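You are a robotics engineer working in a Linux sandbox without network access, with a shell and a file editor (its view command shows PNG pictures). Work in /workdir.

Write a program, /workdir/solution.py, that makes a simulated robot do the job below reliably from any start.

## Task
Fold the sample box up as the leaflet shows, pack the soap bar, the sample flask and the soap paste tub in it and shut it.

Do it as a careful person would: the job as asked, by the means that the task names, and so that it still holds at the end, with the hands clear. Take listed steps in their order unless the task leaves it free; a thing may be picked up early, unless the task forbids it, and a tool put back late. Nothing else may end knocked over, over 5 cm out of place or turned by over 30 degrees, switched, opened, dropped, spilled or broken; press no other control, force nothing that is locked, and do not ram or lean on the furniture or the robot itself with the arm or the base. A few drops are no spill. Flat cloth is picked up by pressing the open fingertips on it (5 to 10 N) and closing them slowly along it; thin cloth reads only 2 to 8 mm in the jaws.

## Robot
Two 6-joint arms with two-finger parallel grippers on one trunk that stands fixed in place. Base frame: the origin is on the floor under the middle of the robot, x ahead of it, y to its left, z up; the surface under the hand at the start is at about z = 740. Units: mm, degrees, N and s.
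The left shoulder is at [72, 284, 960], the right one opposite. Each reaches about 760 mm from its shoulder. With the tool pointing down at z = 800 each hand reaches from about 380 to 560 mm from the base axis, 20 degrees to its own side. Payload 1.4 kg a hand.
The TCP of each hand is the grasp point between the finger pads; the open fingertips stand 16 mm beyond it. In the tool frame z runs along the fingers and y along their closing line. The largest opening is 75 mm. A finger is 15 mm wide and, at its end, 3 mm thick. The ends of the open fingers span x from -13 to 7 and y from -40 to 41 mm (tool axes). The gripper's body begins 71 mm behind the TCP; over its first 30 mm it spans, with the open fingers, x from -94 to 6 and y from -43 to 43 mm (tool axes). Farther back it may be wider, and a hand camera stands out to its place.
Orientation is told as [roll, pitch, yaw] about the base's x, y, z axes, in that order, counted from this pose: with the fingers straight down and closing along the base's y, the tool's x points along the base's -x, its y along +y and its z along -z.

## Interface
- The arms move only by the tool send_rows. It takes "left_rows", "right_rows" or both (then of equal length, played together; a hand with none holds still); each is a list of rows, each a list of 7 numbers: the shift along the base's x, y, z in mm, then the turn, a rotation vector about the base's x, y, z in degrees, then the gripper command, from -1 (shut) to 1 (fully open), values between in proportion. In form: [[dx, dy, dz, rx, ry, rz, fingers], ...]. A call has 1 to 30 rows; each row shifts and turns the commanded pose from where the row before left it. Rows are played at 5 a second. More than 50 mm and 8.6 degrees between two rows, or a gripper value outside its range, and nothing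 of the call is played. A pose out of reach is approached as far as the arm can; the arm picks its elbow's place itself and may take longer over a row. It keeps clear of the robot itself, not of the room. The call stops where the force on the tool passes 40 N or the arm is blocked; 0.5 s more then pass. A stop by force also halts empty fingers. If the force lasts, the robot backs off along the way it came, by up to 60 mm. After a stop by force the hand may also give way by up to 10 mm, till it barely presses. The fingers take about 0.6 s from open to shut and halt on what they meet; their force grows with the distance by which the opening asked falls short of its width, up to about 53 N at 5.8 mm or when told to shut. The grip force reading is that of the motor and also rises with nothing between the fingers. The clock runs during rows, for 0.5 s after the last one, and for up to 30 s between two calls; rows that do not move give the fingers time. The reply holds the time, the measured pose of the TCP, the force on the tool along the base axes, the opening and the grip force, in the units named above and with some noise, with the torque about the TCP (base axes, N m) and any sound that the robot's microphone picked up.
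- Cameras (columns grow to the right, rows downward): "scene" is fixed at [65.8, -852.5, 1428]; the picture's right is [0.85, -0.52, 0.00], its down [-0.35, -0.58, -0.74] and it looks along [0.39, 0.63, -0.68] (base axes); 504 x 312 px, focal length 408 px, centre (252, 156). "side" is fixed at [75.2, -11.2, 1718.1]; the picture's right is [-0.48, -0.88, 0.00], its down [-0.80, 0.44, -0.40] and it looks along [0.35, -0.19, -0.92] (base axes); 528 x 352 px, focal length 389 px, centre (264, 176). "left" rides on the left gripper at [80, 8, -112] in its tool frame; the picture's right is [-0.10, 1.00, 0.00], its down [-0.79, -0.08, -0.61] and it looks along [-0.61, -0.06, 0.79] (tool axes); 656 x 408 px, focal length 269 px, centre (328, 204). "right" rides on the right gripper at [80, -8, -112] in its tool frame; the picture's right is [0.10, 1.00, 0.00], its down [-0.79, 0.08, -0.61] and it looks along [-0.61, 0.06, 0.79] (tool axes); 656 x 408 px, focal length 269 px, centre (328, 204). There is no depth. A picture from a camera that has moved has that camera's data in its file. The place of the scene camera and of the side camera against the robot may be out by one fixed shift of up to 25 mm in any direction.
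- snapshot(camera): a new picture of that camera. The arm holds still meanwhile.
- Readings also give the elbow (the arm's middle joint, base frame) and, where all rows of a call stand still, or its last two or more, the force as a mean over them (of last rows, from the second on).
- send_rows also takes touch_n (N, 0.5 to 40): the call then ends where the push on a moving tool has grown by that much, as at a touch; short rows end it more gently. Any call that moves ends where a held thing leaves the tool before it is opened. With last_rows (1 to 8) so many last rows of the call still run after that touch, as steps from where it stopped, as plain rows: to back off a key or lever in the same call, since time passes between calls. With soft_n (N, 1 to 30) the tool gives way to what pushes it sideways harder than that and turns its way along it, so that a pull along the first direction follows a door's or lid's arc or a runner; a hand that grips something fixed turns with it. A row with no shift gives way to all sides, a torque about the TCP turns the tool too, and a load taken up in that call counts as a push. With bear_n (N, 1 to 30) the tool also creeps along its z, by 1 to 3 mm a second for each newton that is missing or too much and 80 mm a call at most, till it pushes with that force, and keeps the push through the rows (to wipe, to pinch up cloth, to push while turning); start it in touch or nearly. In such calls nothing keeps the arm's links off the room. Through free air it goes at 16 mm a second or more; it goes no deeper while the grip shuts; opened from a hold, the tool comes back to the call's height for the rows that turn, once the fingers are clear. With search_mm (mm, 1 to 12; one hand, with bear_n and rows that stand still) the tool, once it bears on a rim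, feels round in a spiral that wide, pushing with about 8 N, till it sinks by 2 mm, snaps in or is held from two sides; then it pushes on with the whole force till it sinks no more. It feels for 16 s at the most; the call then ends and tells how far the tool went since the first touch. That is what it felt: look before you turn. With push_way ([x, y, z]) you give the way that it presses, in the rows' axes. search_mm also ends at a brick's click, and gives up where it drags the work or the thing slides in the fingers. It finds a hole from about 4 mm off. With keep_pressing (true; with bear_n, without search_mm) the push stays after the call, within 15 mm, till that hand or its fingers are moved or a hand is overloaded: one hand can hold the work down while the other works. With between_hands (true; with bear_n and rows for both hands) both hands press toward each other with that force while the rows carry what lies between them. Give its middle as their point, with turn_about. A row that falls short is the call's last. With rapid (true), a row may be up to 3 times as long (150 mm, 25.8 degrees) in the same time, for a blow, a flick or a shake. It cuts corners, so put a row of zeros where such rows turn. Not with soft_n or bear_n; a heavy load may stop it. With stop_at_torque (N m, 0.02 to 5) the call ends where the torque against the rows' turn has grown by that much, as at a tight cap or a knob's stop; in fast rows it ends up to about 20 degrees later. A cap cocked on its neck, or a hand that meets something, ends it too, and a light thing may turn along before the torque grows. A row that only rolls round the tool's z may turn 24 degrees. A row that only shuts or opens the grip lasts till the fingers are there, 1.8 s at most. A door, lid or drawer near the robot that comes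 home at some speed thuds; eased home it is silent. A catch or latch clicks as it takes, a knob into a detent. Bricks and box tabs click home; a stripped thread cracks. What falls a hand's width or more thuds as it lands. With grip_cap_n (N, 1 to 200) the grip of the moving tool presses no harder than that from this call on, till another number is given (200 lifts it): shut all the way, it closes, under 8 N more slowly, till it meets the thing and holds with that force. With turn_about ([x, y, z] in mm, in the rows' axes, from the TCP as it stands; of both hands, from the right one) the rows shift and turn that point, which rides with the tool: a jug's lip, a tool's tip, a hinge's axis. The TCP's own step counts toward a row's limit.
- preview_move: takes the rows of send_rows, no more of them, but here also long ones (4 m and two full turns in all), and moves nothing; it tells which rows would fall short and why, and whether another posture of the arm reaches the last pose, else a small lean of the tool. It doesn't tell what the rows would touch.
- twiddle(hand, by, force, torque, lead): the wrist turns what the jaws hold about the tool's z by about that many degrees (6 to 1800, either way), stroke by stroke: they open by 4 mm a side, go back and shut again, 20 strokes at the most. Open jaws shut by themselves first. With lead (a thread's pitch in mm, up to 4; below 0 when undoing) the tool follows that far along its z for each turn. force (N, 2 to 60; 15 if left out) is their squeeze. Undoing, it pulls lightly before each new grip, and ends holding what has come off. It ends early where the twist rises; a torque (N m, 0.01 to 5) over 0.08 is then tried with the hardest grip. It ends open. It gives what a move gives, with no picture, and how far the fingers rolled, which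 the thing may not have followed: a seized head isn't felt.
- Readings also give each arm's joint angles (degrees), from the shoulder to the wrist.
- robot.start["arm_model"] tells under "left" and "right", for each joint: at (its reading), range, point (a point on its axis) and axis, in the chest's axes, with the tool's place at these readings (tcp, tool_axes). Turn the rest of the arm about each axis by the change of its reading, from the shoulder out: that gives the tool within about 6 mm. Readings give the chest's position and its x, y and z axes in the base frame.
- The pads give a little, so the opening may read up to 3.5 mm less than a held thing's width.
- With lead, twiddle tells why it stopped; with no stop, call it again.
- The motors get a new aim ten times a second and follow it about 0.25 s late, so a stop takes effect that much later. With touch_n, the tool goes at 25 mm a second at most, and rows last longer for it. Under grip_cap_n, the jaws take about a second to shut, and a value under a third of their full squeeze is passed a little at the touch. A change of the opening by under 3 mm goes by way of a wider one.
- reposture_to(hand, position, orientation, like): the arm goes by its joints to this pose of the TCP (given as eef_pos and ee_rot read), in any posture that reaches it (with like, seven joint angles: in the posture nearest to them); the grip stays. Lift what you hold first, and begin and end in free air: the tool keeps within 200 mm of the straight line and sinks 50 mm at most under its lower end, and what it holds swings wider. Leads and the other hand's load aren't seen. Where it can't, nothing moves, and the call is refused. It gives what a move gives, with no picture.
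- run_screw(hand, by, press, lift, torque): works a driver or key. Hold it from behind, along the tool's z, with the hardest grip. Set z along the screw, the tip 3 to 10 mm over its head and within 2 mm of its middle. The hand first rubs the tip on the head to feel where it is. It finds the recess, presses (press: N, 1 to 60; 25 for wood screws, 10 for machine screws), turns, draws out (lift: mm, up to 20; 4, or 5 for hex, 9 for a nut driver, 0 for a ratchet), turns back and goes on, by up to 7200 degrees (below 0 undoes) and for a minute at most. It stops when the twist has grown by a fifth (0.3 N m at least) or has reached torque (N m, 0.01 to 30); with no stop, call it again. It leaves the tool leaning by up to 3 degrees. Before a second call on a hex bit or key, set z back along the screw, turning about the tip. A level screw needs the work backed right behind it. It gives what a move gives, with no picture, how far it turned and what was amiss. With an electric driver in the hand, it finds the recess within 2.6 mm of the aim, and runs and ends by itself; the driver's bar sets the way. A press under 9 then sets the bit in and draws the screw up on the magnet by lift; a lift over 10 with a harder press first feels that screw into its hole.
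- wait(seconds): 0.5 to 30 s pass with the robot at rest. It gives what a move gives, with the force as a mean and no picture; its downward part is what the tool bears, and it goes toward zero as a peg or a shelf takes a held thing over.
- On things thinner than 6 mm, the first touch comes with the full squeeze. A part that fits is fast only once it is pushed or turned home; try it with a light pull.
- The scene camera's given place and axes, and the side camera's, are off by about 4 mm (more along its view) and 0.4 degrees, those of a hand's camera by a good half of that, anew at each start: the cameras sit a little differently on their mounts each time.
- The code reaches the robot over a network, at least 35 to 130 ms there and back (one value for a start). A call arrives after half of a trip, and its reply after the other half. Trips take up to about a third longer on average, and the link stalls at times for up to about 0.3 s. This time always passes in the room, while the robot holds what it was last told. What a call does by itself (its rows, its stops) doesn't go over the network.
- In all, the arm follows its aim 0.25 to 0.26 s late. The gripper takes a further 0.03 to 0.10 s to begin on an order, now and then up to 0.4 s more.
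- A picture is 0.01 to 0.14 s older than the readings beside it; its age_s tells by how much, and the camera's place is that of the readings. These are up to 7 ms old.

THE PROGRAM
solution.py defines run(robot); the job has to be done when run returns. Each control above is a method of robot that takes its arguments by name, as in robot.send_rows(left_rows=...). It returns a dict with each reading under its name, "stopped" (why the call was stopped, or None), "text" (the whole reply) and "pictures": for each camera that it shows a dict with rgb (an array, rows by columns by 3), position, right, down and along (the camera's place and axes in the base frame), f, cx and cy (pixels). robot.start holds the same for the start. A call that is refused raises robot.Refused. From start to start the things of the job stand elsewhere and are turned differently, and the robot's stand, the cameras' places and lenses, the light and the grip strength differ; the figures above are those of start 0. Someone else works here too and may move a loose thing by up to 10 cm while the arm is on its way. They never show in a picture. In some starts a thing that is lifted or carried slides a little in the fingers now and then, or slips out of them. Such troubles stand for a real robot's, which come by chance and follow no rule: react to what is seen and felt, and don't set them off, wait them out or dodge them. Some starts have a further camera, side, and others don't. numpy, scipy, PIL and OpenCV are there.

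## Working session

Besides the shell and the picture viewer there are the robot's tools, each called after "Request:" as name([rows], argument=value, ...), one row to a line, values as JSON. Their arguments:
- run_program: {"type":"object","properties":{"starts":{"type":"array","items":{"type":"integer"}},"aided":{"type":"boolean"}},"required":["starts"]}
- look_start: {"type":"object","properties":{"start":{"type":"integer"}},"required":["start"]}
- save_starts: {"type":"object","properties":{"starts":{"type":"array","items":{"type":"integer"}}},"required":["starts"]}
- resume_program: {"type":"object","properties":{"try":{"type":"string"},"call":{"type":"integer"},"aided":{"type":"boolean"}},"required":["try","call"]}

Start 0 reads:
clock: 0.0
left_eef_pos: [268.6, -20.3, 974.2]
left_ee_rot: [0.3, 0.4, -1.0]
left_ft_force: [0.2, 1.3, 0.5]
left_ft_torque: [-0.01, 0.02, 0.0]
left_width: 75.0
left_gripper_force: 0.0
left_joint angles: [51.8, 32.1, 0.0, 64.7, 83.6, 89.9, 50.7]
left_elbow: [161.5, 172.4, 1185.1]
right_eef_pos: [311.2, -394.8, 949.4]
right_ee_rot: [-0.7, 0.0, 0.4]
right_ft_force: [-0.2, -0.2, -0.2]
right_ft_torque: [-0.01, -0.02, -0.01]
right_width: 75.1
right_gripper_force: 0.1
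right_joint angles: [-17.4, 8.4, 0.0, 102.5, 68.8, 90.7, -17.7]
right_elbow: [118.7, -316.0, 1220.1]
chest position: [0.1, 0.1, 959.9]
chest axes: [[1.0, 0.0, 0.0], [0.0, 1.0, 0.0], [0.0, 0.0, 1.0]]
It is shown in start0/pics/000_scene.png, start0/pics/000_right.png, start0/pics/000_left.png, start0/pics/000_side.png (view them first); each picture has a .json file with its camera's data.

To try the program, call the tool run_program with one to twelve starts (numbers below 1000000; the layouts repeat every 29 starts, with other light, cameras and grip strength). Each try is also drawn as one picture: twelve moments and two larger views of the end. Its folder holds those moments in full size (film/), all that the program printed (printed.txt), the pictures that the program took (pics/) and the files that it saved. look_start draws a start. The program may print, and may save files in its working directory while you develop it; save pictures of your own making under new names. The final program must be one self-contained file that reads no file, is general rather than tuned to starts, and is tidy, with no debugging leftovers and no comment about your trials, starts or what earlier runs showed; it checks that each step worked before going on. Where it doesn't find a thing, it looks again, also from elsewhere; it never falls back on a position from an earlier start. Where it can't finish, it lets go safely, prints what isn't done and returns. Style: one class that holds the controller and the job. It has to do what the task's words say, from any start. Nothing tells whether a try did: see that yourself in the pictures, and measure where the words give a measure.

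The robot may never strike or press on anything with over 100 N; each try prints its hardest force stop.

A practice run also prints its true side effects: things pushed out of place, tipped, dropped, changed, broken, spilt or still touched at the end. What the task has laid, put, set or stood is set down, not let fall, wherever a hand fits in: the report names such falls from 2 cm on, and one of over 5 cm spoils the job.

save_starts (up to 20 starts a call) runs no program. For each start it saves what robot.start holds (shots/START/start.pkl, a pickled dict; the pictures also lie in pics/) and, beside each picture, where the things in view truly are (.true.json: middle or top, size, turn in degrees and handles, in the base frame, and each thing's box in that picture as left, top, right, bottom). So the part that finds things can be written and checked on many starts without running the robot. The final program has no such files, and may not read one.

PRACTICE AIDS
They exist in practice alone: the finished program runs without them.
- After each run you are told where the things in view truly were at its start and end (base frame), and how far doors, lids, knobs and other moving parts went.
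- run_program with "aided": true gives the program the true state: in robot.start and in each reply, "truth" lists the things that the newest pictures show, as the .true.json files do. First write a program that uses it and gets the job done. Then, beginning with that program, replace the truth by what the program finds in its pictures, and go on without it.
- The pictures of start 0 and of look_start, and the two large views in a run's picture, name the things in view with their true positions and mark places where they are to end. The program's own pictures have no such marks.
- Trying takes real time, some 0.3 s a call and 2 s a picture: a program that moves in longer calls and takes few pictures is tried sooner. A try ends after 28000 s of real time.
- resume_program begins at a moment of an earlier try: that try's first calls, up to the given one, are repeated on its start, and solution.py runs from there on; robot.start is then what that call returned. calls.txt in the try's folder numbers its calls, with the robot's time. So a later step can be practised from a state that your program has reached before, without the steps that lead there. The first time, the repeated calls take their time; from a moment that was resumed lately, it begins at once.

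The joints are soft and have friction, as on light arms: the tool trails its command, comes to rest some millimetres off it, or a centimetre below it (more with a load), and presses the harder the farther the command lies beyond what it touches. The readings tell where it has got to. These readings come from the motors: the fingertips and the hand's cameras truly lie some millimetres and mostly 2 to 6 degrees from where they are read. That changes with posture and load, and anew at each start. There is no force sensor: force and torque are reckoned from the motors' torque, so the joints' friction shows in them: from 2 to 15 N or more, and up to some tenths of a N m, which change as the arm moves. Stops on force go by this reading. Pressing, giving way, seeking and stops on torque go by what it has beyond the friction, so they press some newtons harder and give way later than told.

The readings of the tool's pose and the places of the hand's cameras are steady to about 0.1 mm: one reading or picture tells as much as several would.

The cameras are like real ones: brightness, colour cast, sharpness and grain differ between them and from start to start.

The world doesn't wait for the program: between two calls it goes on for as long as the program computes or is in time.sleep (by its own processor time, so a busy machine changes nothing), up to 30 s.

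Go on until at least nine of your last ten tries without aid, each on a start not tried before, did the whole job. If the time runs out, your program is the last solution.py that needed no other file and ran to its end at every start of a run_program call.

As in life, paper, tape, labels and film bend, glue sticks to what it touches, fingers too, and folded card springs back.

```bash
cd /workdir; ls -laR . | head -50; for f in start0/pics/*.json; do echo $f; cat $f; echo; done; nproc; free -g
```

```text
.:
total 16
drwxr-xr-x  4 agent agent 4096 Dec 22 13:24 .
drwxr-xr-x 22 root  root  4096 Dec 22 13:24 ..
drwxr-xr-x  2 agent agent 4096 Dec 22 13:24 pics
drwxr-xr-x  3 agent agent 4096 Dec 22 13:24 start0

./pics:
total 8
drwxr-xr-x 2 agent agent 4096 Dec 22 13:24 .
drwxr-xr-x 4 agent agent 4096 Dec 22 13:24 ..

./start0:
total 12
drwxr-xr-x 3 agent agent 4096 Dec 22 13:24 .
drwxr-xr-x 4 agent agent 4096 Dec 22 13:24 ..
drwxr-xr-x 2 agent agent 4096 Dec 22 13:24 pics

./start0/pics:
total 1192
drwxr-xr-x 2 agent agent   4096 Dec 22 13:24 .
drwxr-xr-x 3 agent agent   4096 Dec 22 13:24 ..
-rw-r--r-- 1 agent agent    196 Jan  1  1970 000_left.json
-rw-r--r-- 1 agent agent 336973 Jan  1  1970 000_left.png
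-rw-r--r-- 1 agent agent    195 Jan  1  1970 000_right.json
-rw-r--r-- 1 agent agent 340062 Jan  1  1970 000_right.png
-rw-r--r-- 1 agent agent    194 Jan  1  1970 000_scene.json
-rw-r--r-- 1 agent agent 233884 Jan  1  1970 000_scene.png
-rw-r--r-- 1 agent agent    195 Jan  1  1970 000_side.json
-rw-r--r-- 1 agent agent 272729 Jan  1  1970 000_side.png
start0/pics/000_left.json
{"position": [189.1, -12.7, 1086.8], "right": [0.1152, 0.9933, 0.0038], "down": [0.7902, -0.094, 0.6056], "along": [0.6019, -0.0668, -0.7958], "f": 269.2, "cx": 328.0, "cy": 204.0, "age_s": 0.028}
start0/pics/000_right.json
{"position": [231.2, -401.5, 1061.4], "right": [-0.1043, 0.9945, -0.013], "down": [0.7871, 0.0906, 0.6102], "along": [0.608, 0.0535, -0.7921], "f": 269.2, "cx": 328.0, "cy": 204.0, "age_s": 0.05}
start0/pics/000_scene.json
{"position": [65.8, -852.5, 1428.0], "right": [0.8519, -0.5236, 0.0], "down": [-0.3541, -0.576, -0.7368], "along": [0.3858, 0.6277, -0.6762], "f": 408.4, "cx": 252.0, "cy": 156.0, "age_s": 0.05}
start0/pics/000_side.json
{"position": [75.2, -11.2, 1718.1], "right": [-0.4815, -0.8764, 0.0], "down": [-0.8037, 0.4415, -0.3989], "along": [0.3496, -0.1921, -0.917], "f": 388.7, "cx": 264.0, "cy": 176.0, "age_s": 0.031}
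2
               total        used        free      shared  buff/cache   available
Mem:               3           0           3           0           0           3
Swap:              0           0           0
```

View /workdir/start0/pics/000_scene.png

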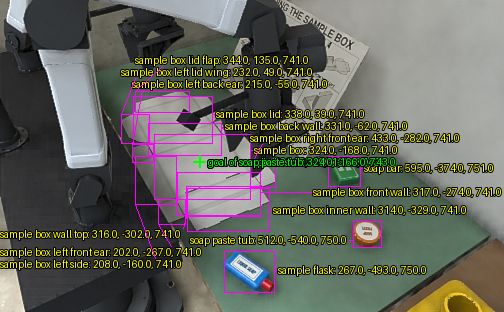

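View /workdir/start0/pics/000_right.png

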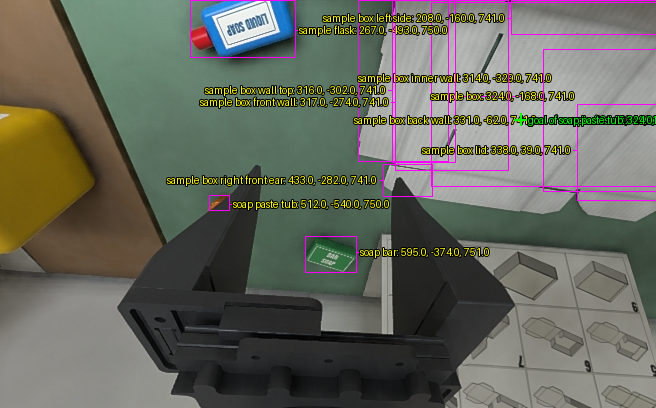

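View /workdir/start0/pics/000_left.png

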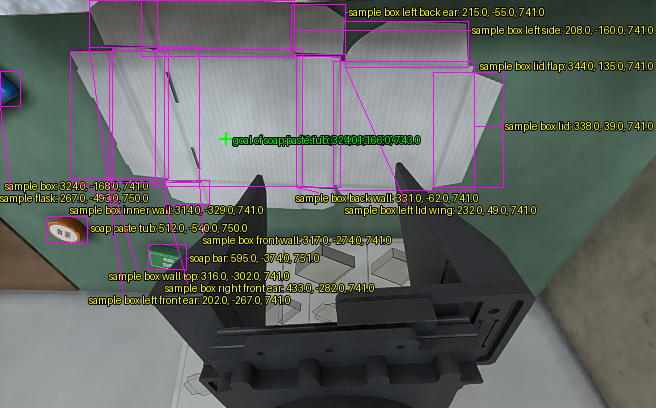

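View /workdir/start0/pics/000_side.png

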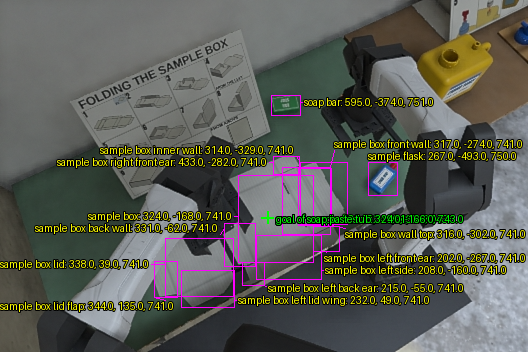

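Request:
save_starts(starts=[0,1,2,3,4,5,6,7,8,9,10,11,12,13,14,15,16,17,18,19])

```text
shots/0: start.pkl, pics/000_scene.true.json, pics/000_right.true.json, pics/000_left.true.json, pics/000_side.true.json
shots/1: start.pkl, pics/000_scene.true.json, pics/000_right.true.json, pics/000_left.true.json, pics/000_side.true.json
shots/2: start.pkl, pics/000_scene.true.json, pics/000_right.true.json, pics/000_left.true.json, pics/000_side.true.json
shots/3: start.pkl, pics/000_scene.true.json, pics/000_right.true.json, pics/000_left.true.json, pics/000_side.true.json
shots/4: start.pkl, pics/000_scene.true.json, pics/000_right.true.json, pics/000_left.true.json, pics/000_side.true.json
shots/5: start.pkl, pics/000_scene.true.json, pics/000_right.true.json, pics/000_left.true.json, pics/000_side.true.json
shots/6: start.pkl, pics/000_scene.true.json, pics/000_right.true.json, pics/000_left.true.json, pics/000_side.true.json
shots/7: start.pkl, pics/000_scene.true.json, pics/000_right.true.json, pics/000_left.true.json, pics/000_side.true.json
shots/8: start.pkl, pics/000_scene.true.json, pics/000_right.true.json, pics/000_left.true.json, pics/000_side.true.json
shots/9: start.pkl, pics/000_scene.true.json, pics/000_right.true.json, pics/000_left.true.json, pics/000_side.true.json
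shots/10: start.pkl, pics/000_scene.true.json, pics/000_right.true.json, pics/000_left.true.json, pics/000_side.true.json
shots/11: start.pkl, pics/000_scene.true.json, pics/000_right.true.json, pics/000_left.true.json, pics/000_side.true.json
shots/12: start.pkl, pics/000_scene.true.json, pics/000_right.true.json, pics/000_left.true.json, pics/000_side.true.json
shots/13: start.pkl, pics/000_scene.true.json, pics/000_right.true.json, pics/000_left.true.json, pics/000_side.true.json
shots/14: start.pkl, pics/000_scene.true.json, pics/000_right.true.json, pics/000_left.true.json, pics/000_side.true.json
shots/15: start.pkl, pics/000_scene.true.json, pics/000_right.true.json, pics/000_left.true.json, pics/000_side.true.json
shots/16: start.pkl, pics/000_scene.true.json, pics/000_right.true.json, pics/000_left.true.json, pics/000_side.true.json
shots/17: start.pkl, pics/000_scene.true.json, pics/000_right.true.json, pics/000_left.true.json, pics/000_side.true.json
shots/18: start.pkl, pics/000_scene.true.json, pics/000_right.true.json, pics/000_left.true.json, pics/000_side.true.json
shots/19: start.pkl, pics/000_scene.true.json, pics/000_right.true.json, pics/000_left.true.json, pics/000_side.true.json
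```

Request:
save_starts(starts=[20,21,22,23,24,25,26,27,28])

```text
shots/20: start.pkl, pics/000_scene.true.json, pics/000_right.true.json, pics/000_left.true.json, pics/000_side.true.json
shots/21: start.pkl, pics/000_scene.true.json, pics/000_right.true.json, pics/000_left.true.json, pics/000_side.true.json
shots/22: start.pkl, pics/000_scene.true.json, pics/000_right.true.json, pics/000_left.true.json, pics/000_side.true.json
shots/23: start.pkl, pics/000_scene.true.json, pics/000_right.true.json, pics/000_left.true.json, pics/000_side.true.json
shots/24: start.pkl, pics/000_scene.true.json, pics/000_right.true.json, pics/000_left.true.json, pics/000_side.true.json
shots/25: start.pkl, pics/000_scene.true.json, pics/000_right.true.json, pics/000_left.true.json, pics/000_side.true.json
shots/26: start.pkl, pics/000_scene.true.json, pics/000_right.true.json, pics/000_left.true.json, pics/000_side.true.json
shots/27: start.pkl, pics/000_scene.true.json, pics/000_right.true.json, pics/000_left.true.json, pics/000_side.true.json
shots/28: start.pkl, pics/000_scene.true.json, pics/000_right.true.json, pics/000_left.true.json, pics/000_side.true.json
```

```bash
cd /workdir; ls shots/0 shots/0/pics; cat shots/0/pics/000_scene.true.json; python3 -c "
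import pickle,numpy as np
s=pickle.load(open('shots/0/start.pkl','rb'))
for k,v in s.items():
    if k!='pictures': print(k,':',v)
for k,v in s['pictures'].items(): print(k,{a:(b if a!='rgb' else b.shape) for a,b in v.items()})
"; python3 -c "import cv2,scipy,numpy,sys;print(cv2.__version__,scipy.__version__,numpy.__version__,sys.version)"; pip list 2>/dev/null
```

```text
shots/0:
pics
start.pkl

shots/0/pics:
000_left.json
000_left.png
000_left.true.json
000_right.json
000_right.png
000_right.true.json
000_scene.json
000_scene.png
000_scene.true.json
000_side.json
000_side.png
000_side.true.json
{"time_s": 0.0, "things": [{"name": "sample box", "centre": [324.0, -168.0, 741.0], "size": [183.0, 163.0, 3.0], "yaw": -4.0, "tilt": 0, "foot_top_z": [740.0, 743.0], "box": [154, 134, 250, 199]}, {"name": "soap bar", "centre": [595.0, -374.0, 751.0], "size": [78.0, 50.0, 22.0], "yaw": 70.0, "tilt": 0, "foot_top_z": [740.0, 762.0], "box": [328, 156, 360, 186]}, {"name": "sample box inside", "top": [324.0, -166.0, 743.0], "size": [156.0, 126.0], "yaw": -4.0}, {"name": "sample flask", "centre": [267.0, -493.0, 750.0], "size": [100.0, 42.0, 21.0], "yaw": -70.0, "tilt": 0, "foot_top_z": [740.0, 761.0], "box": [224, 251, 274, 292]}, {"name": "soap paste tub", "centre": [512.0, -540.0, 750.0], "size": [55.0, 55.0, 21.0], "yaw": 143.0, "tilt": 0, "foot_top_z": [740.0, 761.0], "box": [353, 221, 381, 247]}, {"name": "sample box inner wall", "centre": [314.0, -329.0, 741.0], "handles": [[313.0, -345.0, 741.0]], "moves": "turns", "axis": [-1.0, 0.06, 0.0], "pivot": [315.0, -305.0, 741.0], "now": 0.0, "shut_open": [90.0, 0.0], "box": [187, 188, 269, 231]}, {"name": "sample box wall top", "centre": [316.0, -302.0, 741.0], "moves": "turns", "axis": [-1.0, 0.06, 0.0], "pivot": [316.0, -298.0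, 741.0], "now": -0.0, "shut_open": [90.0, 0.0], "box": [186, 186, 260, 216]}, {"name": "sample box left back ear", "centre": [215.0, -55.0, 741.0], "handles": [[226.0, -34.0, 741.0]], "moves": "turns", "axis": [1.0, -0.06, 0.0], "pivot": [213.0, -82.0, 741.0], "now": 0.0, "shut_open": [90.0, 0.0], "box": [132, 144, 153, 162]}, {"name": "sample box front wall", "centre": [317.0, -274.0, 741.0], "moves": "turns", "axis": [-1.0, 0.06, 0.0], "pivot": [319.0, -249.0, 741.0], "now": -0.0, "shut_open": [90.0, 0.0], "box": [177, 172, 260, 215]}, {"name": "sample box back wall", "centre": [331.0, -62.0, 741.0], "moves": "turns", "axis": [1.0, -0.06, 0.0], "pivot": [329.0, -86.0, 741.0], "now": -0.0, "shut_open": [90.0, 0.0], "box": [148, 123, 221, 155]}, {"name": "sample box left lid wing", "centre": [232.0, 49.0, 741.0], "handles": [[219.0, 61.0, 741.0]], "moves": "turns", "axis": [0.06, 1.0, 0.0], "pivot": [251.0, 45.0, 741.0], "now": 0.0, "shut_open": [90.0, 0.0], "box": [121, 114, 149, 143]}, {"name": "sample box lid", "centre": [338.0, 39.0, 741.0], "moves": "turns", "axis": [1.0, -0.06, 0.0], "pivot": [333.0, -37.0, 741.0], "now": 0.0, "shut_open": [90.0, 0.0], "box": [133, 96, 212, 143]}, {"name": "sample box right front ear", "centre": [433.0, -282.0, 741.0], "handles": [[427.0, -305.0, 741.0]], "moves": "turns", "axis": [-1.0, 0.06, 0.0], "pivot": [436.0, -253.0, 741.0], "now": -0.0, "shut_open": [90.0, 0.0], "box": [250, 165, 275, 187]}, {"name": "sample box left front ear", "centre": [202.0, -267.0, 741.0], "handles": [[210.0, -291.0, 741.0]], "moves": "turns", "axis": [-1.0, 0.06, 0.0], "pivot": [203.0, -238.0, 741.0], "now": -0.0, "shut_open": [90.0, 0.0], "box": [158, 199, 185, 224]}, {"name": "sample box left side", "centre": [208.0, -160.0, 741.0], "moves": "turns",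 "axis": [0.06, 1.0, 0.0], "pivot": [233.0, -162.0, 741.0], "now": 0.0, "shut_open": [90.0, 0.0], "box": [135, 156, 176, 204]}, {"name": "sample box lid flap", "centre": [344.0, 135.0, 741.0], "handles": [[345.0, 148.0, 741.0]], "moves": "turns", "axis": [1.0, -0.06, 0.0], "pivot": [343.0, 115.0, 741.0], "now": 0.0, "shut_open": [90.0, 0.0], "box": [135, 91, 189, 112]}]}stopped : None
text : clock: 0.0
left_eef_pos: [268.6, -20.3, 974.2]
left_ee_rot: [0.3, 0.4, -1.0]
left_ft_force: [0.2, 1.3, 0.5]
left_ft_torque: [-0.01, 0.02, 0.0]
left_width: 75.0
left_gripper_force: 0.0
left_joint angles: [51.8, 32.1, 0.0, 64.7, 83.6, 89.9, 50.7]
left_elbow: [161.5, 172.4, 1185.1]
right_eef_pos: [311.2, -394.8, 949.4]
right_ee_rot: [-0.7, 0.0, 0.4]
right_ft_force: [-0.2, -0.2, -0.2]
right_ft_torque: [-0.01, -0.02, -0.01]
right_width: 75.1
right_gripper_force: 0.1
right_joint angles: [-17.4, 8.4, 0.0, 102.5, 68.8, 90.7, -17.7]
right_elbow: [118.7, -316.0, 1220.1]
chest position: [0.1, 0.1, 959.9]
chest axes: [[1.0, 0.0, 0.0], [0.0, 1.0, 0.0], [0.0, 0.0, 1.0]]
clock : 0.0
left_eef_pos : [268.6, -20.3, 974.2]
left_ee_rot : [0.3, 0.4, -1.0]
left_ft_force : [0.2, 1.3, 0.5]
left_ft_torque : [-0.01, 0.02, 0.0]
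left_width : 75.0
left_gripper_force : 0.0
left_joint angles : [51.8, 32.1, 0.0, 64.7, 83.6, 89.9, 50.7]
left_elbow : [161.5, 172.4, 1185.1]
right_eef_pos : [311.2, -394.8, 949.4]
right_ee_rot : [-0.7, 0.0, 0.4]
right_ft_force : [-0.2, -0.2, -0.2]
right_ft_torque : [-0.01, -0.02, -0.01]
right_width : 75.1
right_gripper_force : 0.1
right_joint angles : [-17.4, 8.4, 0.0, 102.5, 68.8, 90.7, -17.7]
right_elbow : [118.7, -316.0, 1220.1]
chest position : [0.1, 0.1, 959.9]
chest axes : [[1.0, 0.0, 0.0], [0.0, 1.0, 0.0], [0.0, 0.0, 1.0]]
arm_model : {'left': {'at': [51.78, 32.07, 0.0, 64.74, 83.63, 89.87, 50.74], 'range': [[-148.0, 173.0], [-88.0, 118.0], [0.0, 0.0], [2.0, 175.0], [-88.0, 88.0], [2.0, 178.0], [-118.0, 118.0]], 'point': [[60.0, 300.0, -40.9], [72.4, 284.3, 0.0], [72.4, 284.3, 0.0], [159.1, 174.1, 223.7], [314.0, -22.6, 254.2], [338.1, -53.2, 179.9], [313.4, -22.0, 144.9]], 'axis': [[0.0, 0.0, -1.0], [0.7857, 0.6186, 0.0], [0.0, 0.0, 0.0], [0.7857, 0.6186, 0.0], [0.7857, 0.6186, 0.0], [0.6186, -0.7857, -0.0078], [0.0066, -0.0048, 1.0]], 'slides': [False, False, False, False, False, False, False], 'tcp': [268.6, -20.5, 14.2], 'tool_axes': [[-0.9998, 0.0182, 0.0067], [0.0182, 0.9998, 0.0047], [-0.0066, 0.0048, -1.0]]}, 'right': {'at': [-17.37, 8.42, 0.0, 102.54, 68.81, 90.71, -17.75], 'range': [[-148.0, 173.0], [-88.0, 118.0], [0.0, 0.0], [2.0, 175.0], [-88.0, 88.0], [2.0, 178.0], [-118.0, 118.0]], 'point': [[60.0, -300.0, -40.9], [79.1, -305.9, 0.0], [79.1, -305.9, 0.0], [116.0, -317.5, 261.2], [354.8, -392.2, 229.6], [392.8, -404.1, 155.7], [355.1, -392.8, 120.3]], 'axis': [[0.0, 0.0, 1.0], [0.2986, 0.9544, 0.0], [0.0, 0.0, 0.0], [0.2986, 0.9544, 0.0], [0.2986, 0.9544, 0.0], [-0.9544, 0.2986, -0.0041], [0.0002, -0.0131, -0.9999]], 'slides': [False, False, False, False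, False, False, False], 'tcp': [311.2, -394.8, -10.7], 'tool_axes': [[-1.0, -0.0065, -0.0001], [-0.0065, 0.9999, -0.0131], [0.0002, -0.0131, -0.9999]]}}
scene {'position': array([  65.8, -852.5, 1428. ]), 'right': array([ 0.8519, -0.5236,  0.    ]), 'down': array([-0.3541, -0.576 , -0.7368]), 'along': array([ 0.3858,  0.6277, -0.6762]), 'f': 408.4, 'cx': 252.0, 'cy': 156.0, 'age_s': 0.05, 'rgb': (312, 504, 3)}
right {'position': array([ 231.2, -401.5, 1061.4]), 'right': array([-0.1043,  0.9945, -0.013 ]), 'down': array([0.7871, 0.0906, 0.6102]), 'along': array([ 0.608 ,  0.0535, -0.7921]), 'f': 269.2, 'cx': 328.0, 'cy': 204.0, 'age_s': 0.05, 'rgb': (408, 656, 3)}
left {'position': array([ 189.1,  -12.7, 1086.8]), 'right': array([0.1152, 0.9933, 0.0038]), 'down': array([ 0.7902, -0.094 ,  0.6056]), 'along': array([ 0.6019, -0.0668, -0.7958]), 'f': 269.2, 'cx': 328.0, 'cy': 204.0, 'age_s': 0.028, 'rgb': (408, 656, 3)}
side {'position': array([  75.2,  -11.2, 1718.1]), 'right': array([-0.4815, -0.8764,  0.    ]), 'down': array([-0.8037,  0.4415, -0.3989]), 'along': array([ 0.3496, -0.1921, -0.917 ]), 'f': 388.7, 'cx': 264.0, 'cy': 176.0, 'age_s': 0.031, 'rgb': (352, 528, 3)}
4.12.0 1.16.1 2.3.5 3.13.15 (main, Aug  5 2026, 12:25:43) [GCC 15.3.0]
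```

```bash
cd /workdir; mkdir -p dev tmp; cat > dev/mont.py <<'E'
import pickle,numpy as np,cv2,sys
def mont(ims,cols,w=None):
    H=max(i.shape[0] for i in ims);W=max(i.shape[1] for i in ims)
    rows=(len(ims)+cols-1)//cols
    o=np.zeros((rows*H,cols*W,3),np.uint8)
    for k,i in enumerate(ims):
        o[k//cols*H:k//cols*H+i.shape[0],k%cols*W:k%cols*W+i.shape[1]]=i
    return o
if __name__=='__main__':
    ims=[]
    for s in range(29):
        d=pickle.load(open(f'shots/{s}/start.pkl','rb'))
        im=d['pictures']['scene']['rgb'][:,:,::-1].copy()
        cv2.putText(im,str(s),(5,20),0,0.7,(0,255,255),2)
        ims.append(im)
        print(s,list(d['pictures']),[ (v['rgb'].shape[:2],round(v['f'])) for v in d['pictures'].values()],d['pictures']['scene']['position'],d['left_eef_pos'],d['right_eef_pos'],d['chest position'])
    cv2.imwrite('tmp/m0.png',mont(ims[:12],3));cv2.imwrite('tmp/m1.png',mont(ims[12:24],3))
E
python3 dev/mont.py; python3 - <<'E'
import json,glob
for s in range(29):
    T={}
    for f in glob.glob(f'/workdir/shots/{s}/pics/*.true.json'):
        for t in json.load(open(f))['things']: T[t['name']]=t
    if s==0:
        for t in T.values(): print({k:v for k,v in t.items() if k!='box'})
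    print(s,[(n,t['centre'],t['size'],t['yaw']) for n,t in T.items() if 'size' in t and 'centre' in t])
E
```

```text
0 ['scene', 'right', 'left', 'side'] [((312, 504), 408), ((408, 656), 269), ((408, 656), 269), ((352, 528), 389)] [  65.8 -852.5 1428. ] [268.6, -20.3, 974.2] [311.2, -394.8, 949.4] [0.1, 0.1, 959.9]
1 ['scene', 'right', 'left', 'side'] [((312, 504), 429), ((408, 656), 269), ((408, 656), 269), ((352, 528), 484)] [1100.7 -633.5 1486.2] [358.1, 166.6, 949.3] [308.0, -122.5, 950.2] [0.2, -0.0, 959.9]
2 ['scene', 'right', 'left', 'side'] [((312, 504), 352), ((408, 656), 269), ((408, 656), 269), ((352, 528), 484)] [ 961.    45.4 1434.8] [249.0, 304.9, 1003.6] [266.9, 43.6, 950.4] [0.2, -0.1, 960.0]
3 ['scene', 'right', 'left', 'side'] [((312, 504), 280), ((408, 656), 269), ((408, 656), 269), ((352, 528), 396)] [ 163.8  624.2 1636.3] [259.1, 84.2, 1019.1] [312.3, -112.0, 976.3] [0.1, -0.0, 960.0]
4 ['scene', 'right', 'left', 'side'] [((312, 504), 429), ((408, 656), 269), ((408, 656), 269), ((352, 528), 484)] [ -113.8 -1146.6  2064.4] [273.1, -16.6, 978.9] [338.7, -430.4, 950.0] [-0.0, 0.1, 959.9]
5 ['scene', 'right', 'left', 'side'] [((312, 504), 429), ((408, 656), 269), ((408, 656), 269), ((352, 528), 484)] [-145.  -969.4 1645.5] [273.0, -13.8, 953.2] [261.2, -296.0, 975.0] [0.1, -0.1, 959.9]
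6 ['scene', 'right', 'left', 'side'] [((312, 504), 429), ((408, 656), 269), ((408, 656), 269), ((352, 528), 484)] [ 682.1 -915.5 1622.1] [309.8, 118.0, 980.2] [301.2, -138.3, 1016.1] [-0.1, 0.0, 960.0]
7 ['scene', 'right', 'left', 'side'] [((312, 504), 360), ((408, 656), 269), ((408, 656), 269), ((352, 528), 484)] [ 872.3 -473.4 1421. ] [265.2, 73.1, 998.5] [328.9, -217.3, 996.4] [-0.2, -0.1, 959.9]
8 ['scene', 'right', 'left', 'side'] [((312, 504), 429), ((408, 656), 269), ((408, 656), 269), ((352, 528), 484)] [ 706.6 -626.3 1074.3] [340.6, 199.3, 948.8] [318.5, -89.7, 950.1] [-0.2, -0.2, 960.0]
9 ['scene', 'right', 'left', 'side'] [((312, 504), 429), ((408, 656), 269), ((408, 656), 269), ((352, 528), 484)] [ 546.3 -673.5 1390. ] [308.2, 122.4, 949.1] [299.0, -145.3, 1010.6] [0.2, 0.0, 959.9]
10 ['scene', 'right', 'left', 'side'] [((312, 504), 429), ((408, 656), 269), ((408, 656), 269), ((352, 528), 484)] [  373.1 -1214.6  1867.3] [334.6, 213.5, 950.4] [305.2, -129.3, 950.1] [-0.1, 0.0, 959.9]
11 ['scene', 'right', 'left', 'side'] [((312, 504), 416), ((408, 656), 269), ((408, 656), 269), ((352, 528), 484)] [ 750.8 -608.1 1476.1] [339.1, 205.1, 948.5] [355.1, -484.1, 951.2] [-0.1, 0.1, 960.0]
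12 ['scene', 'right', 'left', 'side'] [((312, 504), 414), ((408, 656), 269), ((408, 656), 269), ((352, 528), 484)] [ 993.7   30.6 1322.3] [318.0, 459.0, 950.4] [268.3, 38.1, 950.6] [-0.1, -0.1, 960.0]
13 ['scene', 'right', 'left', 'side'] [((312, 504), 335), ((408, 656), 269), ((408, 656), 269), ((352, 528), 484)] [ 971.6 -389.7 1437.8] [317.1, 99.6, 950.3] [330.8, -214.3, 949.2] [-0.0, -0.1, 960.0]
14 ['scene', 'right', 'left', 'side'] [((312, 504), 429), ((408, 656), 269), ((408, 656), 269), ((352, 528), 484)] [ 520.  -864.6 1641.7] [298.9, 145.8, 1020.7] [323.7, -74.7, 950.3] [-0.1, -0.1, 960.1]
15 ['scene', 'right', 'left', 'side'] [((312, 504), 429), ((408, 656), 269), ((408, 656), 269), ((352, 528), 484)] [1002.  -640.1 1768.6] [361.8, 157.8, 949.7] [340.5, -504.0, 951.1] [-0.1, 0.0, 960.1]
16 ['scene', 'right', 'left', 'side'] [((312, 504), 388), ((408, 656), 269), ((408, 656), 269), ((352, 528), 484)] [ 721.8 -622.1 1333.4] [299.7, 148.8, 1021.2] [310.6, -117.6, 949.9] [0.1, 0.2, 959.9]
17 ['scene', 'right', 'left', 'side'] [((312, 504), 388), ((408, 656), 269), ((408, 656), 269), ((352, 528), 425)] [ 577.7 -599.2 1591.9] [308.6, 124.8, 988.0] [264.3, -458.9, 995.2] [0.0, -0.1, 960.1]
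18 ['scene', 'right', 'left', 'side'] [((312, 504), 429), ((408, 656), 269), ((408, 656), 269), ((352, 528), 484)] [ 969.7 -759.6 1636.5] [320.3, 101.1, 951.9] [336.7, -203.9, 949.3] [0.1, -0.1, 959.9]
19 ['scene', 'right', 'left', 'side'] [((312, 504), 406), ((408, 656), 269), ((408, 656), 269), ((352, 528), 484)] [ 727.4 -309.  1614. ] [367.9, 255.1, 950.0] [310.8, -110.9, 949.9] [-0.1, 0.0, 960.2]
20 ['scene', 'right', 'left', 'side'] [((312, 504), 429), ((408, 656), 269), ((408, 656), 269), ((352, 528), 484)] [ 789.5 -904.4 1699.2] [292.4, 158.9, 1010.1] [344.7, -496.7, 950.5] [-0.1, 0.2, 960.0]
21 ['scene', 'right', 'left', 'side'] [((312, 504), 429), ((408, 656), 269), ((408, 656), 269), ((352, 528), 484)] [ 669.5 -699.3 1471.1] [322.9, 76.6, 950.3] [302.5, -544.5, 950.5] [0.1, 0.0, 960.0]
22 ['scene', 'right', 'left', 'side'] [((312, 504), 429), ((408, 656), 269), ((408, 656), 269), ((352, 528), 473)] [  353.3 -1268.8  1843.1] [363.1, 160.3, 950.6] [306.1, -131.5, 949.7] [0.1, -0.1, 960.1]
23 ['scene', 'right', 'left', 'side'] [((312, 504), 429), ((408, 656), 269), ((408, 656), 269), ((352, 528), 484)] [1313.4 -111.6 1490.3] [291.1, 333.4, 949.1] [270.6, 22.1, 949.9] [0.0, 0.0, 960.2]
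24 ['scene', 'right', 'left', 'side'] [((312, 504), 399), ((408, 656), 269), ((408, 656), 269), ((352, 528), 484)] [ 659.7 -623.2 1373.2] [308.6, 123.4, 949.6] [306.1, -127.9, 1000.6] [-0.1, -0.1, 959.9]
25 ['scene', 'right', 'left', 'side'] [((312, 504), 390), ((408, 656), 269), ((408, 656), 269), ((352, 528), 484)] [1017.6 -228.1 1414.5] [348.6, 183.8, 949.5] [308.4, -123.5, 974.3] [-0.1, 0.0, 960.1]
26 ['scene', 'right', 'left', 'side'] [((312, 504), 410), ((408, 656), 269), ((408, 656), 269), ((352, 528), 484)] [ 968.8  -47.2 1341.9] [269.8, 355.0, 975.7] [267.2, 43.9, 974.9] [-0.0, 0.2, 960.0]
27 ['scene', 'right', 'left', 'side'] [((312, 504), 429), ((408, 656), 269), ((408, 656), 269), ((352, 528), 484)] [ 962.1 -253.  1323.4] [264.8, 295.3, 1012.5] [271.7, 11.3, 951.0] [0.2, -0.1, 960.1]
28 ['scene', 'right', 'left', 'side'] [((312, 504), 422), ((408, 656), 269), ((408, 656), 269), ((352, 528), 484)] [ 654.1 -497.7 1490.4] [347.7, 187.6, 949.2] [308.8, -119.2, 949.7] [0.2, 0.0, 960.1]
{'name': 'sample box', 'centre': [324.0, -168.0, 741.0], 'size': [183.0, 163.0, 3.0], 'yaw': -4.0, 'tilt': 0, 'foot_top_z': [740.0, 743.0]}
{'name': 'soap bar', 'centre': [595.0, -374.0, 751.0], 'size': [78.0, 50.0, 22.0], 'yaw': 70.0, 'tilt': 0, 'foot_top_z': [740.0, 762.0]}
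{'name': 'sample box inside', 'top': [324.0, -166.0, 743.0], 'size': [156.0, 126.0], 'yaw': -4.0}
{'name': 'sample flask', 'centre': [267.0, -493.0, 750.0], 'size': [100.0, 42.0, 21.0], 'yaw': -70.0, 'tilt': 0, 'foot_top_z': [740.0, 761.0]}
{'name': 'soap paste tub', 'centre': [512.0, -540.0, 750.0], 'size': [55.0, 55.0, 21.0], 'yaw': 143.0, 'tilt': 0, 'foot_top_z': [740.0, 761.0]}
{'name': 'sample box inner wall', 'centre': [314.0, -329.0, 741.0], 'handles': [[313.0, -345.0, 741.0]], 'moves': 'turns', 'axis': [-1.0, 0.06, 0.0], 'pivot': [315.0, -305.0, 741.0], 'now': 0.0, 'shut_open': [90.0, 0.0]}
{'name': 'sample box wall top', 'centre': [316.0, -302.0, 741.0], 'moves': 'turns', 'axis': [-1.0, 0.06, 0.0], 'pivot': [316.0, -298.0, 741.0], 'now': -0.0, 'shut_open': [90.0, 0.0]}
{'name': 'sample box left back ear', 'centre': [215.0, -55.0, 741.0], 'handles': [[226.0, -34.0, 741.0]], 'moves': 'turns', 'axis': [1.0, -0.06, 0.0], 'pivot': [213.0, -82.0, 741.0], 'now': 0.0, 'shut_open': [90.0, 0.0]}
{'name': 'sample box front wall', 'centre': [317.0, -274.0, 741.0], 'moves': 'turns', 'axis': [-1.0, 0.06, 0.0], 'pivot': [319.0, -249.0, 741.0], 'now': -0.0, 'shut_open': [90.0, 0.0]}
{'name': 'sample box back wall', 'centre': [331.0, -62.0, 741.0], 'moves': 'turns', 'axis': [1.0, -0.06, 0.0], 'pivot': [329.0, -86.0, 741.0], 'now': -0.0, 'shut_open': [90.0, 0.0]}
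{'name': 'sample box left lid wing', 'centre': [232.0, 49.0, 741.0], 'handles': [[219.0, 61.0, 741.0]], 'moves': 'turns', 'axis': [0.06, 1.0, 0.0], 'pivot': [251.0, 45.0, 741.0], 'now': 0.0, 'shut_open': [90.0, 0.0]}
{'name': 'sample box lid', 'centre': [338.0, 39.0, 741.0], 'moves': 'turns', 'axis': [1.0, -0.06, 0.0], 'pivot': [333.0, -37.0, 741.0], 'now': 0.0, 'shut_open': [90.0, 0.0]}
{'name': 'sample box right front ear', 'centre': [433.0, -282.0, 741.0], 'handles': [[427.0, -305.0, 741.0]], 'moves': 'turns', 'axis': [-1.0, 0.06, 0.0], 'pivot': [436.0, -253.0, 741.0], 'now': -0.0, 'shut_open': [90.0, 0.0]}
{'name': 'sample box left front ear', 'centre': [202.0, -267.0, 741.0], 'handles': [[210.0, -291.0, 741.0]], 'moves': 'turns', 'axis': [-1.0, 0.06, 0.0], 'pivot': [203.0, -238.0, 741.0], 'now': -0.0, 'shut_open': [90.0, 0.0]}
{'name': 'sample box left side', 'centre': [208.0, -160.0, 741.0], 'moves': 'turns', 'axis': [0.06, 1.0, 0.0], 'pivot': [233.0, -162.0, 741.0], 'now': 0.0, 'shut_open': [90.0, 0.0]}
{'name': 'sample box lid flap', 'centre': [344.0, 135.0, 741.0], 'handles': [[345.0, 148.0, 741.0]], 'moves': 'turns', 'axis': [1.0, -0.06, 0.0], 'pivot': [343.0, 115.0, 741.0], 'now': 0.0, 'shut_open': [90.0, 0.0]}
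0 [('sample box', [324.0, -168.0, 741.0], [183.0, 163.0, 3.0], -4.0), ('soap bar', [595.0, -374.0, 751.0], [78.0, 50.0, 22.0], 70.0), ('sample flask', [267.0, -493.0, 750.0], [100.0, 42.0, 21.0], -70.0), ('soap paste tub', [512.0, -540.0, 750.0], [55.0, 55.0, 21.0], 143.0)]
1 [('sample box', [328.0, 129.0, 741.0], [183.0, 163.0, 3.0], 52.0), ('soap bar', [562.0, -18.0, 751.0], [78.0, 50.0, 22.0], -15.0), ('sample flask', [517.0, -173.0, 750.0], [100.0, 42.0, 21.0], 105.0), ('soap paste tub', [625.0, 111.0, 750.0], [55.0, 55.0, 21.0], 176.0), ('box folding leaflet', [470.0, 357.0, 873.0], [420.0, 193.0, 265.0], -45.0)]
2 [('sample box', [228.0, 269.0, 741.0], [183.0, 163.0, 3.0], 85.0), ('soap bar', [538.0, 206.0, 751.0], [78.0, 50.0, 22.0], 174.0), ('sample flask', [524.0, 420.0, 750.0], [100.0, 42.0, 21.0], 126.0), ('soap paste tub', [660.0, 254.0, 750.0], [55.0, 55.0, 21.0], 60.0), ('box folding leaflet', [254.0, 585.0, 873.0], [420.0, 193.0, 265.0], 0.0)]
3 [('sample box', [432.0, 201.0, 741.0], [183.0, 163.0, 3.0], 22.0), ('soap bar', [463.0, -67.0, 751.0], [78.0, 50.0, 22.0], 164.0), ('sample flask', [383.0, -172.0, 750.0], [100.0, 42.0, 21.0], -1.0), ('soap paste tub', [563.0, -175.0, 750.0], [55.0, 55.0, 21.0], -31.0)]
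4 [('sample box', [429.0, -103.0, 741.0], [183.0, 163.0, 3.0], -19.0), ('soap bar', [389.0, -431.0, 751.0], [78.0, 50.0, 22.0], -106.0), ('sample flask', [642.0, -351.0, 750.0], [100.0, 42.0, 21.0], -21.0), ('soap paste tub', [586.0, -465.0, 750.0], [55.0, 55.0, 21.0], 20.0)]
5 [('sample box', [457.0, -90.0, 741.0], [183.0, 163.0, 3.0], 2.0), ('soap bar', [541.0, -378.0, 751.0], [78.0, 50.0, 22.0], -41.0), ('sample flask', [384.0, -492.0, 750.0], [100.0, 42.0, 21.0], 165.0), ('soap paste tub', [654.0, -486.0, 750.0], [55.0, 55.0, 21.0], -129.0)]
6 [('sample box', [421.0, 28.0, 741.0], [183.0, 163.0, 3.0], 46.0), ('soap bar', [612.0, -209.0, 751.0], [78.0, 50.0, 22.0], 79.0), ('sample flask', [637.0, -32.0, 750.0], [100.0, 42.0, 21.0], -75.0), ('soap paste tub', [725.0, -109.0, 750.0], [55.0, 55.0, 21.0], 119.0)]
7 [('sample box', [360.0, 25.0, 741.0], [183.0, 163.0, 3.0], 54.0), ('soap bar', [569.0, -195.0, 751.0], [78.0, 50.0, 22.0], 43.0), ('sample flask', [681.0, -124.0, 750.0], [100.0, 42.0, 21.0], -165.0), ('soap paste tub', [586.0, -77.0, 750.0], [55.0, 55.0, 21.0], 100.0)]
8 [('sample box', [257.0, 110.0, 741.0], [183.0, 163.0, 3.0], 48.0), ('soap bar', [430.0, -91.0, 751.0], [78.0, 50.0, 22.0], 51.0), ('sample flask', [559.0, -25.0, 750.0], [100.0, 42.0, 21.0], -19.0), ('soap paste tub', [659.0, 131.0, 750.0], [55.0, 55.0, 21.0], 115.0), ('box folding leaflet', [476.0, 354.0, 873.0], [420.0, 193.0, 265.0], -46.0)]
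9 [('sample box', [380.0, 97.0, 741.0], [183.0, 163.0, 3.0], 25.0), ('soap bar', [559.0, -159.0, 751.0], [78.0, 50.0, 22.0], -24.0), ('sample flask', [644.0, 64.0, 750.0], [100.0, 42.0, 21.0], 64.0), ('soap paste tub', [722.0, -128.0, 750.0], [55.0, 55.0, 21.0], 40.0)]
10 [('sample box', [354.0, 189.0, 741.0], [183.0, 163.0, 3.0], 29.0), ('soap bar', [334.0, -96.0, 751.0], [78.0, 50.0, 22.0], 89.0), ('sample flask', [525.0, -117.0, 750.0], [100.0, 42.0, 21.0], 30.0), ('soap paste tub', [391.0, -220.0, 750.0], [55.0, 55.0, 21.0], -52.0)]
11 [('sample box', [385.0, 187.0, 741.0], [183.0, 163.0, 3.0], 29.0), ('soap bar', [667.0, -128.0, 751.0], [78.0, 50.0, 22.0], -40.0), ('sample flask', [722.0, 85.0, 750.0], [100.0, 42.0, 21.0], -8.0), ('soap paste tub', [532.0, -83.0, 750.0], [55.0, 55.0, 21.0], -89.0)]
12 [('sample box', [282.0, 277.0, 741.0], [183.0, 163.0, 3.0], 76.0), ('soap bar', [559.0, 212.0, 751.0], [78.0, 50.0, 22.0], 133.0), ('sample flask', [501.0, 527.0, 750.0], [100.0, 42.0, 21.0], 113.0), ('soap paste tub', [553.0, 344.0, 750.0], [55.0, 55.0, 21.0], -155.0), ('box folding leaflet', [230.0, 584.0, 873.0], [420.0, 193.0, 265.0], 2.0)]
13 [('sample box', [371.0, 13.0, 741.0], [183.0, 163.0, 3.0], 48.0), ('soap bar', [613.0, -54.0, 751.0], [78.0, 50.0, 22.0], -13.0), ('sample flask', [569.0, -234.0, 750.0], [100.0, 42.0, 21.0], -67.0), ('soap paste tub', [706.0, -205.0, 750.0], [55.0, 55.0, 21.0], -72.0)]
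14 [('sample box', [397.0, 96.0, 741.0], [183.0, 163.0, 3.0], 54.0), ('soap bar', [620.0, -12.0, 751.0], [78.0, 50.0, 22.0], 51.0), ('sample flask', [715.0, 77.0, 750.0], [100.0, 42.0, 21.0], -21.0), ('soap paste tub', [570.0, -130.0, 750.0], [55.0, 55.0, 21.0], 12.0)]
15 [('sample box', [307.0, 124.0, 741.0], [183.0, 163.0, 3.0], 42.0), ('soap bar', [463.0, -77.0, 751.0], [78.0, 50.0, 22.0], 13.0), ('sample flask', [592.0, -172.0, 750.0], [100.0, 42.0, 21.0], -105.0), ('soap paste tub', [636.0, 44.0, 750.0], [55.0, 55.0, 21.0], -42.0), ('box folding leaflet', [513.0, 393.0, 873.0], [420.0, 193.0, 265.0], -45.0)]
16 [('sample box', [363.0, 38.0, 741.0], [183.0, 163.0, 3.0], 52.0), ('soap bar', [631.0, 43.0, 751.0], [78.0, 50.0, 22.0], -143.0), ('sample flask', [640.0, -194.0, 750.0], [100.0, 42.0, 21.0], 45.0), ('soap paste tub', [600.0, -81.0, 750.0], [55.0, 55.0, 21.0], -143.0)]
17 [('sample box', [365.0, 162.0, 741.0], [183.0, 163.0, 3.0], -6.0), ('soap bar', [348.0, -142.0, 751.0], [78.0, 50.0, 22.0], -84.0), ('sample flask', [590.0, -177.0, 750.0], [100.0, 42.0, 21.0], -36.0), ('soap paste tub', [454.0, -145.0, 750.0], [55.0, 55.0, 21.0], 61.0), ('refill can', [480.0, -535.0, 823.0], [216.0, 112.0, 167.0], -90.0)]
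18 [('sample box', [424.0, 93.0, 741.0], [183.0, 163.0, 3.0], 34.0), ('soap bar', [553.0, -139.0, 751.0], [78.0, 50.0, 22.0], -49.0), ('sample flask', [683.0, -185.0, 750.0], [100.0, 42.0, 21.0], 19.0), ('soap paste tub', [652.0, -53.0, 750.0], [55.0, 55.0, 21.0], 60.0)]
19 [('sample box', [384.0, 181.0, 741.0], [183.0, 163.0, 3.0], 38.0), ('soap bar', [526.0, -97.0, 751.0], [78.0, 50.0, 22.0], -21.0), ('sample flask', [717.0, 26.0, 750.0], [100.0, 42.0, 21.0], -179.0), ('soap paste tub', [593.0, -3.0, 750.0], [55.0, 55.0, 21.0], 114.0)]
20 [('sample box', [405.0, 155.0, 741.0], [183.0, 163.0, 3.0], 71.0), ('soap bar', [593.0, -159.0, 751.0], [78.0, 50.0, 22.0], -111.0), ('sample flask', [698.0, 40.0, 750.0], [100.0, 42.0, 21.0], -50.0), ('soap paste tub', [633.0, -55.0, 750.0], [55.0, 55.0, 21.0], 77.0)]
21 [('sample box', [404.0, 36.0, 741.0], [183.0, 163.0, 3.0], 54.0), ('soap bar', [557.0, -149.0, 751.0], [78.0, 50.0, 22.0], -91.0), ('sample flask', [682.0, -195.0, 750.0], [100.0, 42.0, 21.0], -146.0), ('soap paste tub', [607.0, -47.0, 750.0], [55.0, 55.0, 21.0], 99.0)]
22 [('sample box', [346.0, 142.0, 741.0], [183.0, 163.0, 3.0], 45.0), ('soap bar', [455.0, -138.0, 751.0], [78.0, 50.0, 22.0], 24.0), ('sample flask', [534.0, -199.0, 750.0], [100.0, 42.0, 21.0], -171.0), ('soap paste tub', [542.0, -50.0, 750.0], [55.0, 55.0, 21.0], 178.0), ('box folding leaflet', [467.0, 364.0, 873.0], [420.0, 193.0, 265.0], -47.0)]
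23 [('sample box', [260.0, 277.0, 741.0], [183.0, 163.0, 3.0], 83.0), ('soap bar', [607.0, 234.0, 751.0], [78.0, 50.0, 22.0], -36.0), ('sample flask', [651.0, 339.0, 750.0], [100.0, 42.0, 21.0], -8.0), ('soap paste tub', [580.0, 485.0, 750.0], [55.0, 55.0, 21.0], -58.0), ('box folding leaflet', [230.0, 583.0, 873.0], [420.0, 193.0, 265.0], 1.0)]
24 [('sample box', [332.0, 56.0, 741.0], [183.0, 163.0, 3.0], 47.0), ('soap bar', [511.0, -238.0, 751.0], [78.0, 50.0, 22.0], 36.0), ('sample flask', [425.0, -152.0, 750.0], [100.0, 42.0, 21.0], -141.0), ('soap paste tub', [638.0, -5.0, 750.0], [55.0, 55.0, 21.0], 165.0)]
25 [('sample box', [343.0, 123.0, 741.0], [183.0, 163.0, 3.0], 61.0), ('soap bar', [539.0, -21.0, 751.0], [78.0, 50.0, 22.0], 101.0), ('sample flask', [592.0, -128.0, 750.0], [100.0, 42.0, 21.0], 33.0), ('soap paste tub', [706.0, 205.0, 750.0], [55.0, 55.0, 21.0], -121.0), ('box folding leaflet', [509.0, 385.0, 873.0], [420.0, 193.0, 265.0], -45.0)]
26 [('sample box', [284.0, 326.0, 741.0], [183.0, 163.0, 3.0], 96.0), ('soap bar', [577.0, 224.0, 751.0], [78.0, 50.0, 22.0], -131.0), ('sample flask', [563.0, 330.0, 750.0], [100.0, 42.0, 21.0], 17.0), ('soap paste tub', [576.0, 433.0, 750.0], [55.0, 55.0, 21.0], -101.0), ('box folding leaflet', [235.0, 591.0, 873.0], [420.0, 193.0, 265.0], 0.0)]
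27 [('sample box', [314.0, 292.0, 741.0], [183.0, 163.0, 3.0], 116.0), ('soap bar', [698.0, 214.0, 751.0], [78.0, 50.0, 22.0], 144.0), ('sample flask', [589.0, 255.0, 750.0], [100.0, 42.0, 21.0], 89.0), ('soap paste tub', [679.0, 355.0, 750.0], [55.0, 55.0, 21.0], 86.0)]
28 [('sample box', [434.0, 187.0, 741.0], [183.0, 163.0, 3.0], 44.0), ('soap bar', [607.0, 35.0, 751.0], [78.0, 50.0, 22.0], -160.0), ('sample flask', [643.0, -113.0, 750.0], [100.0, 42.0, 21.0], 60.0), ('soap paste tub', [447.0, -85.0, 750.0], [55.0, 55.0, 21.0], 0.0)]
```

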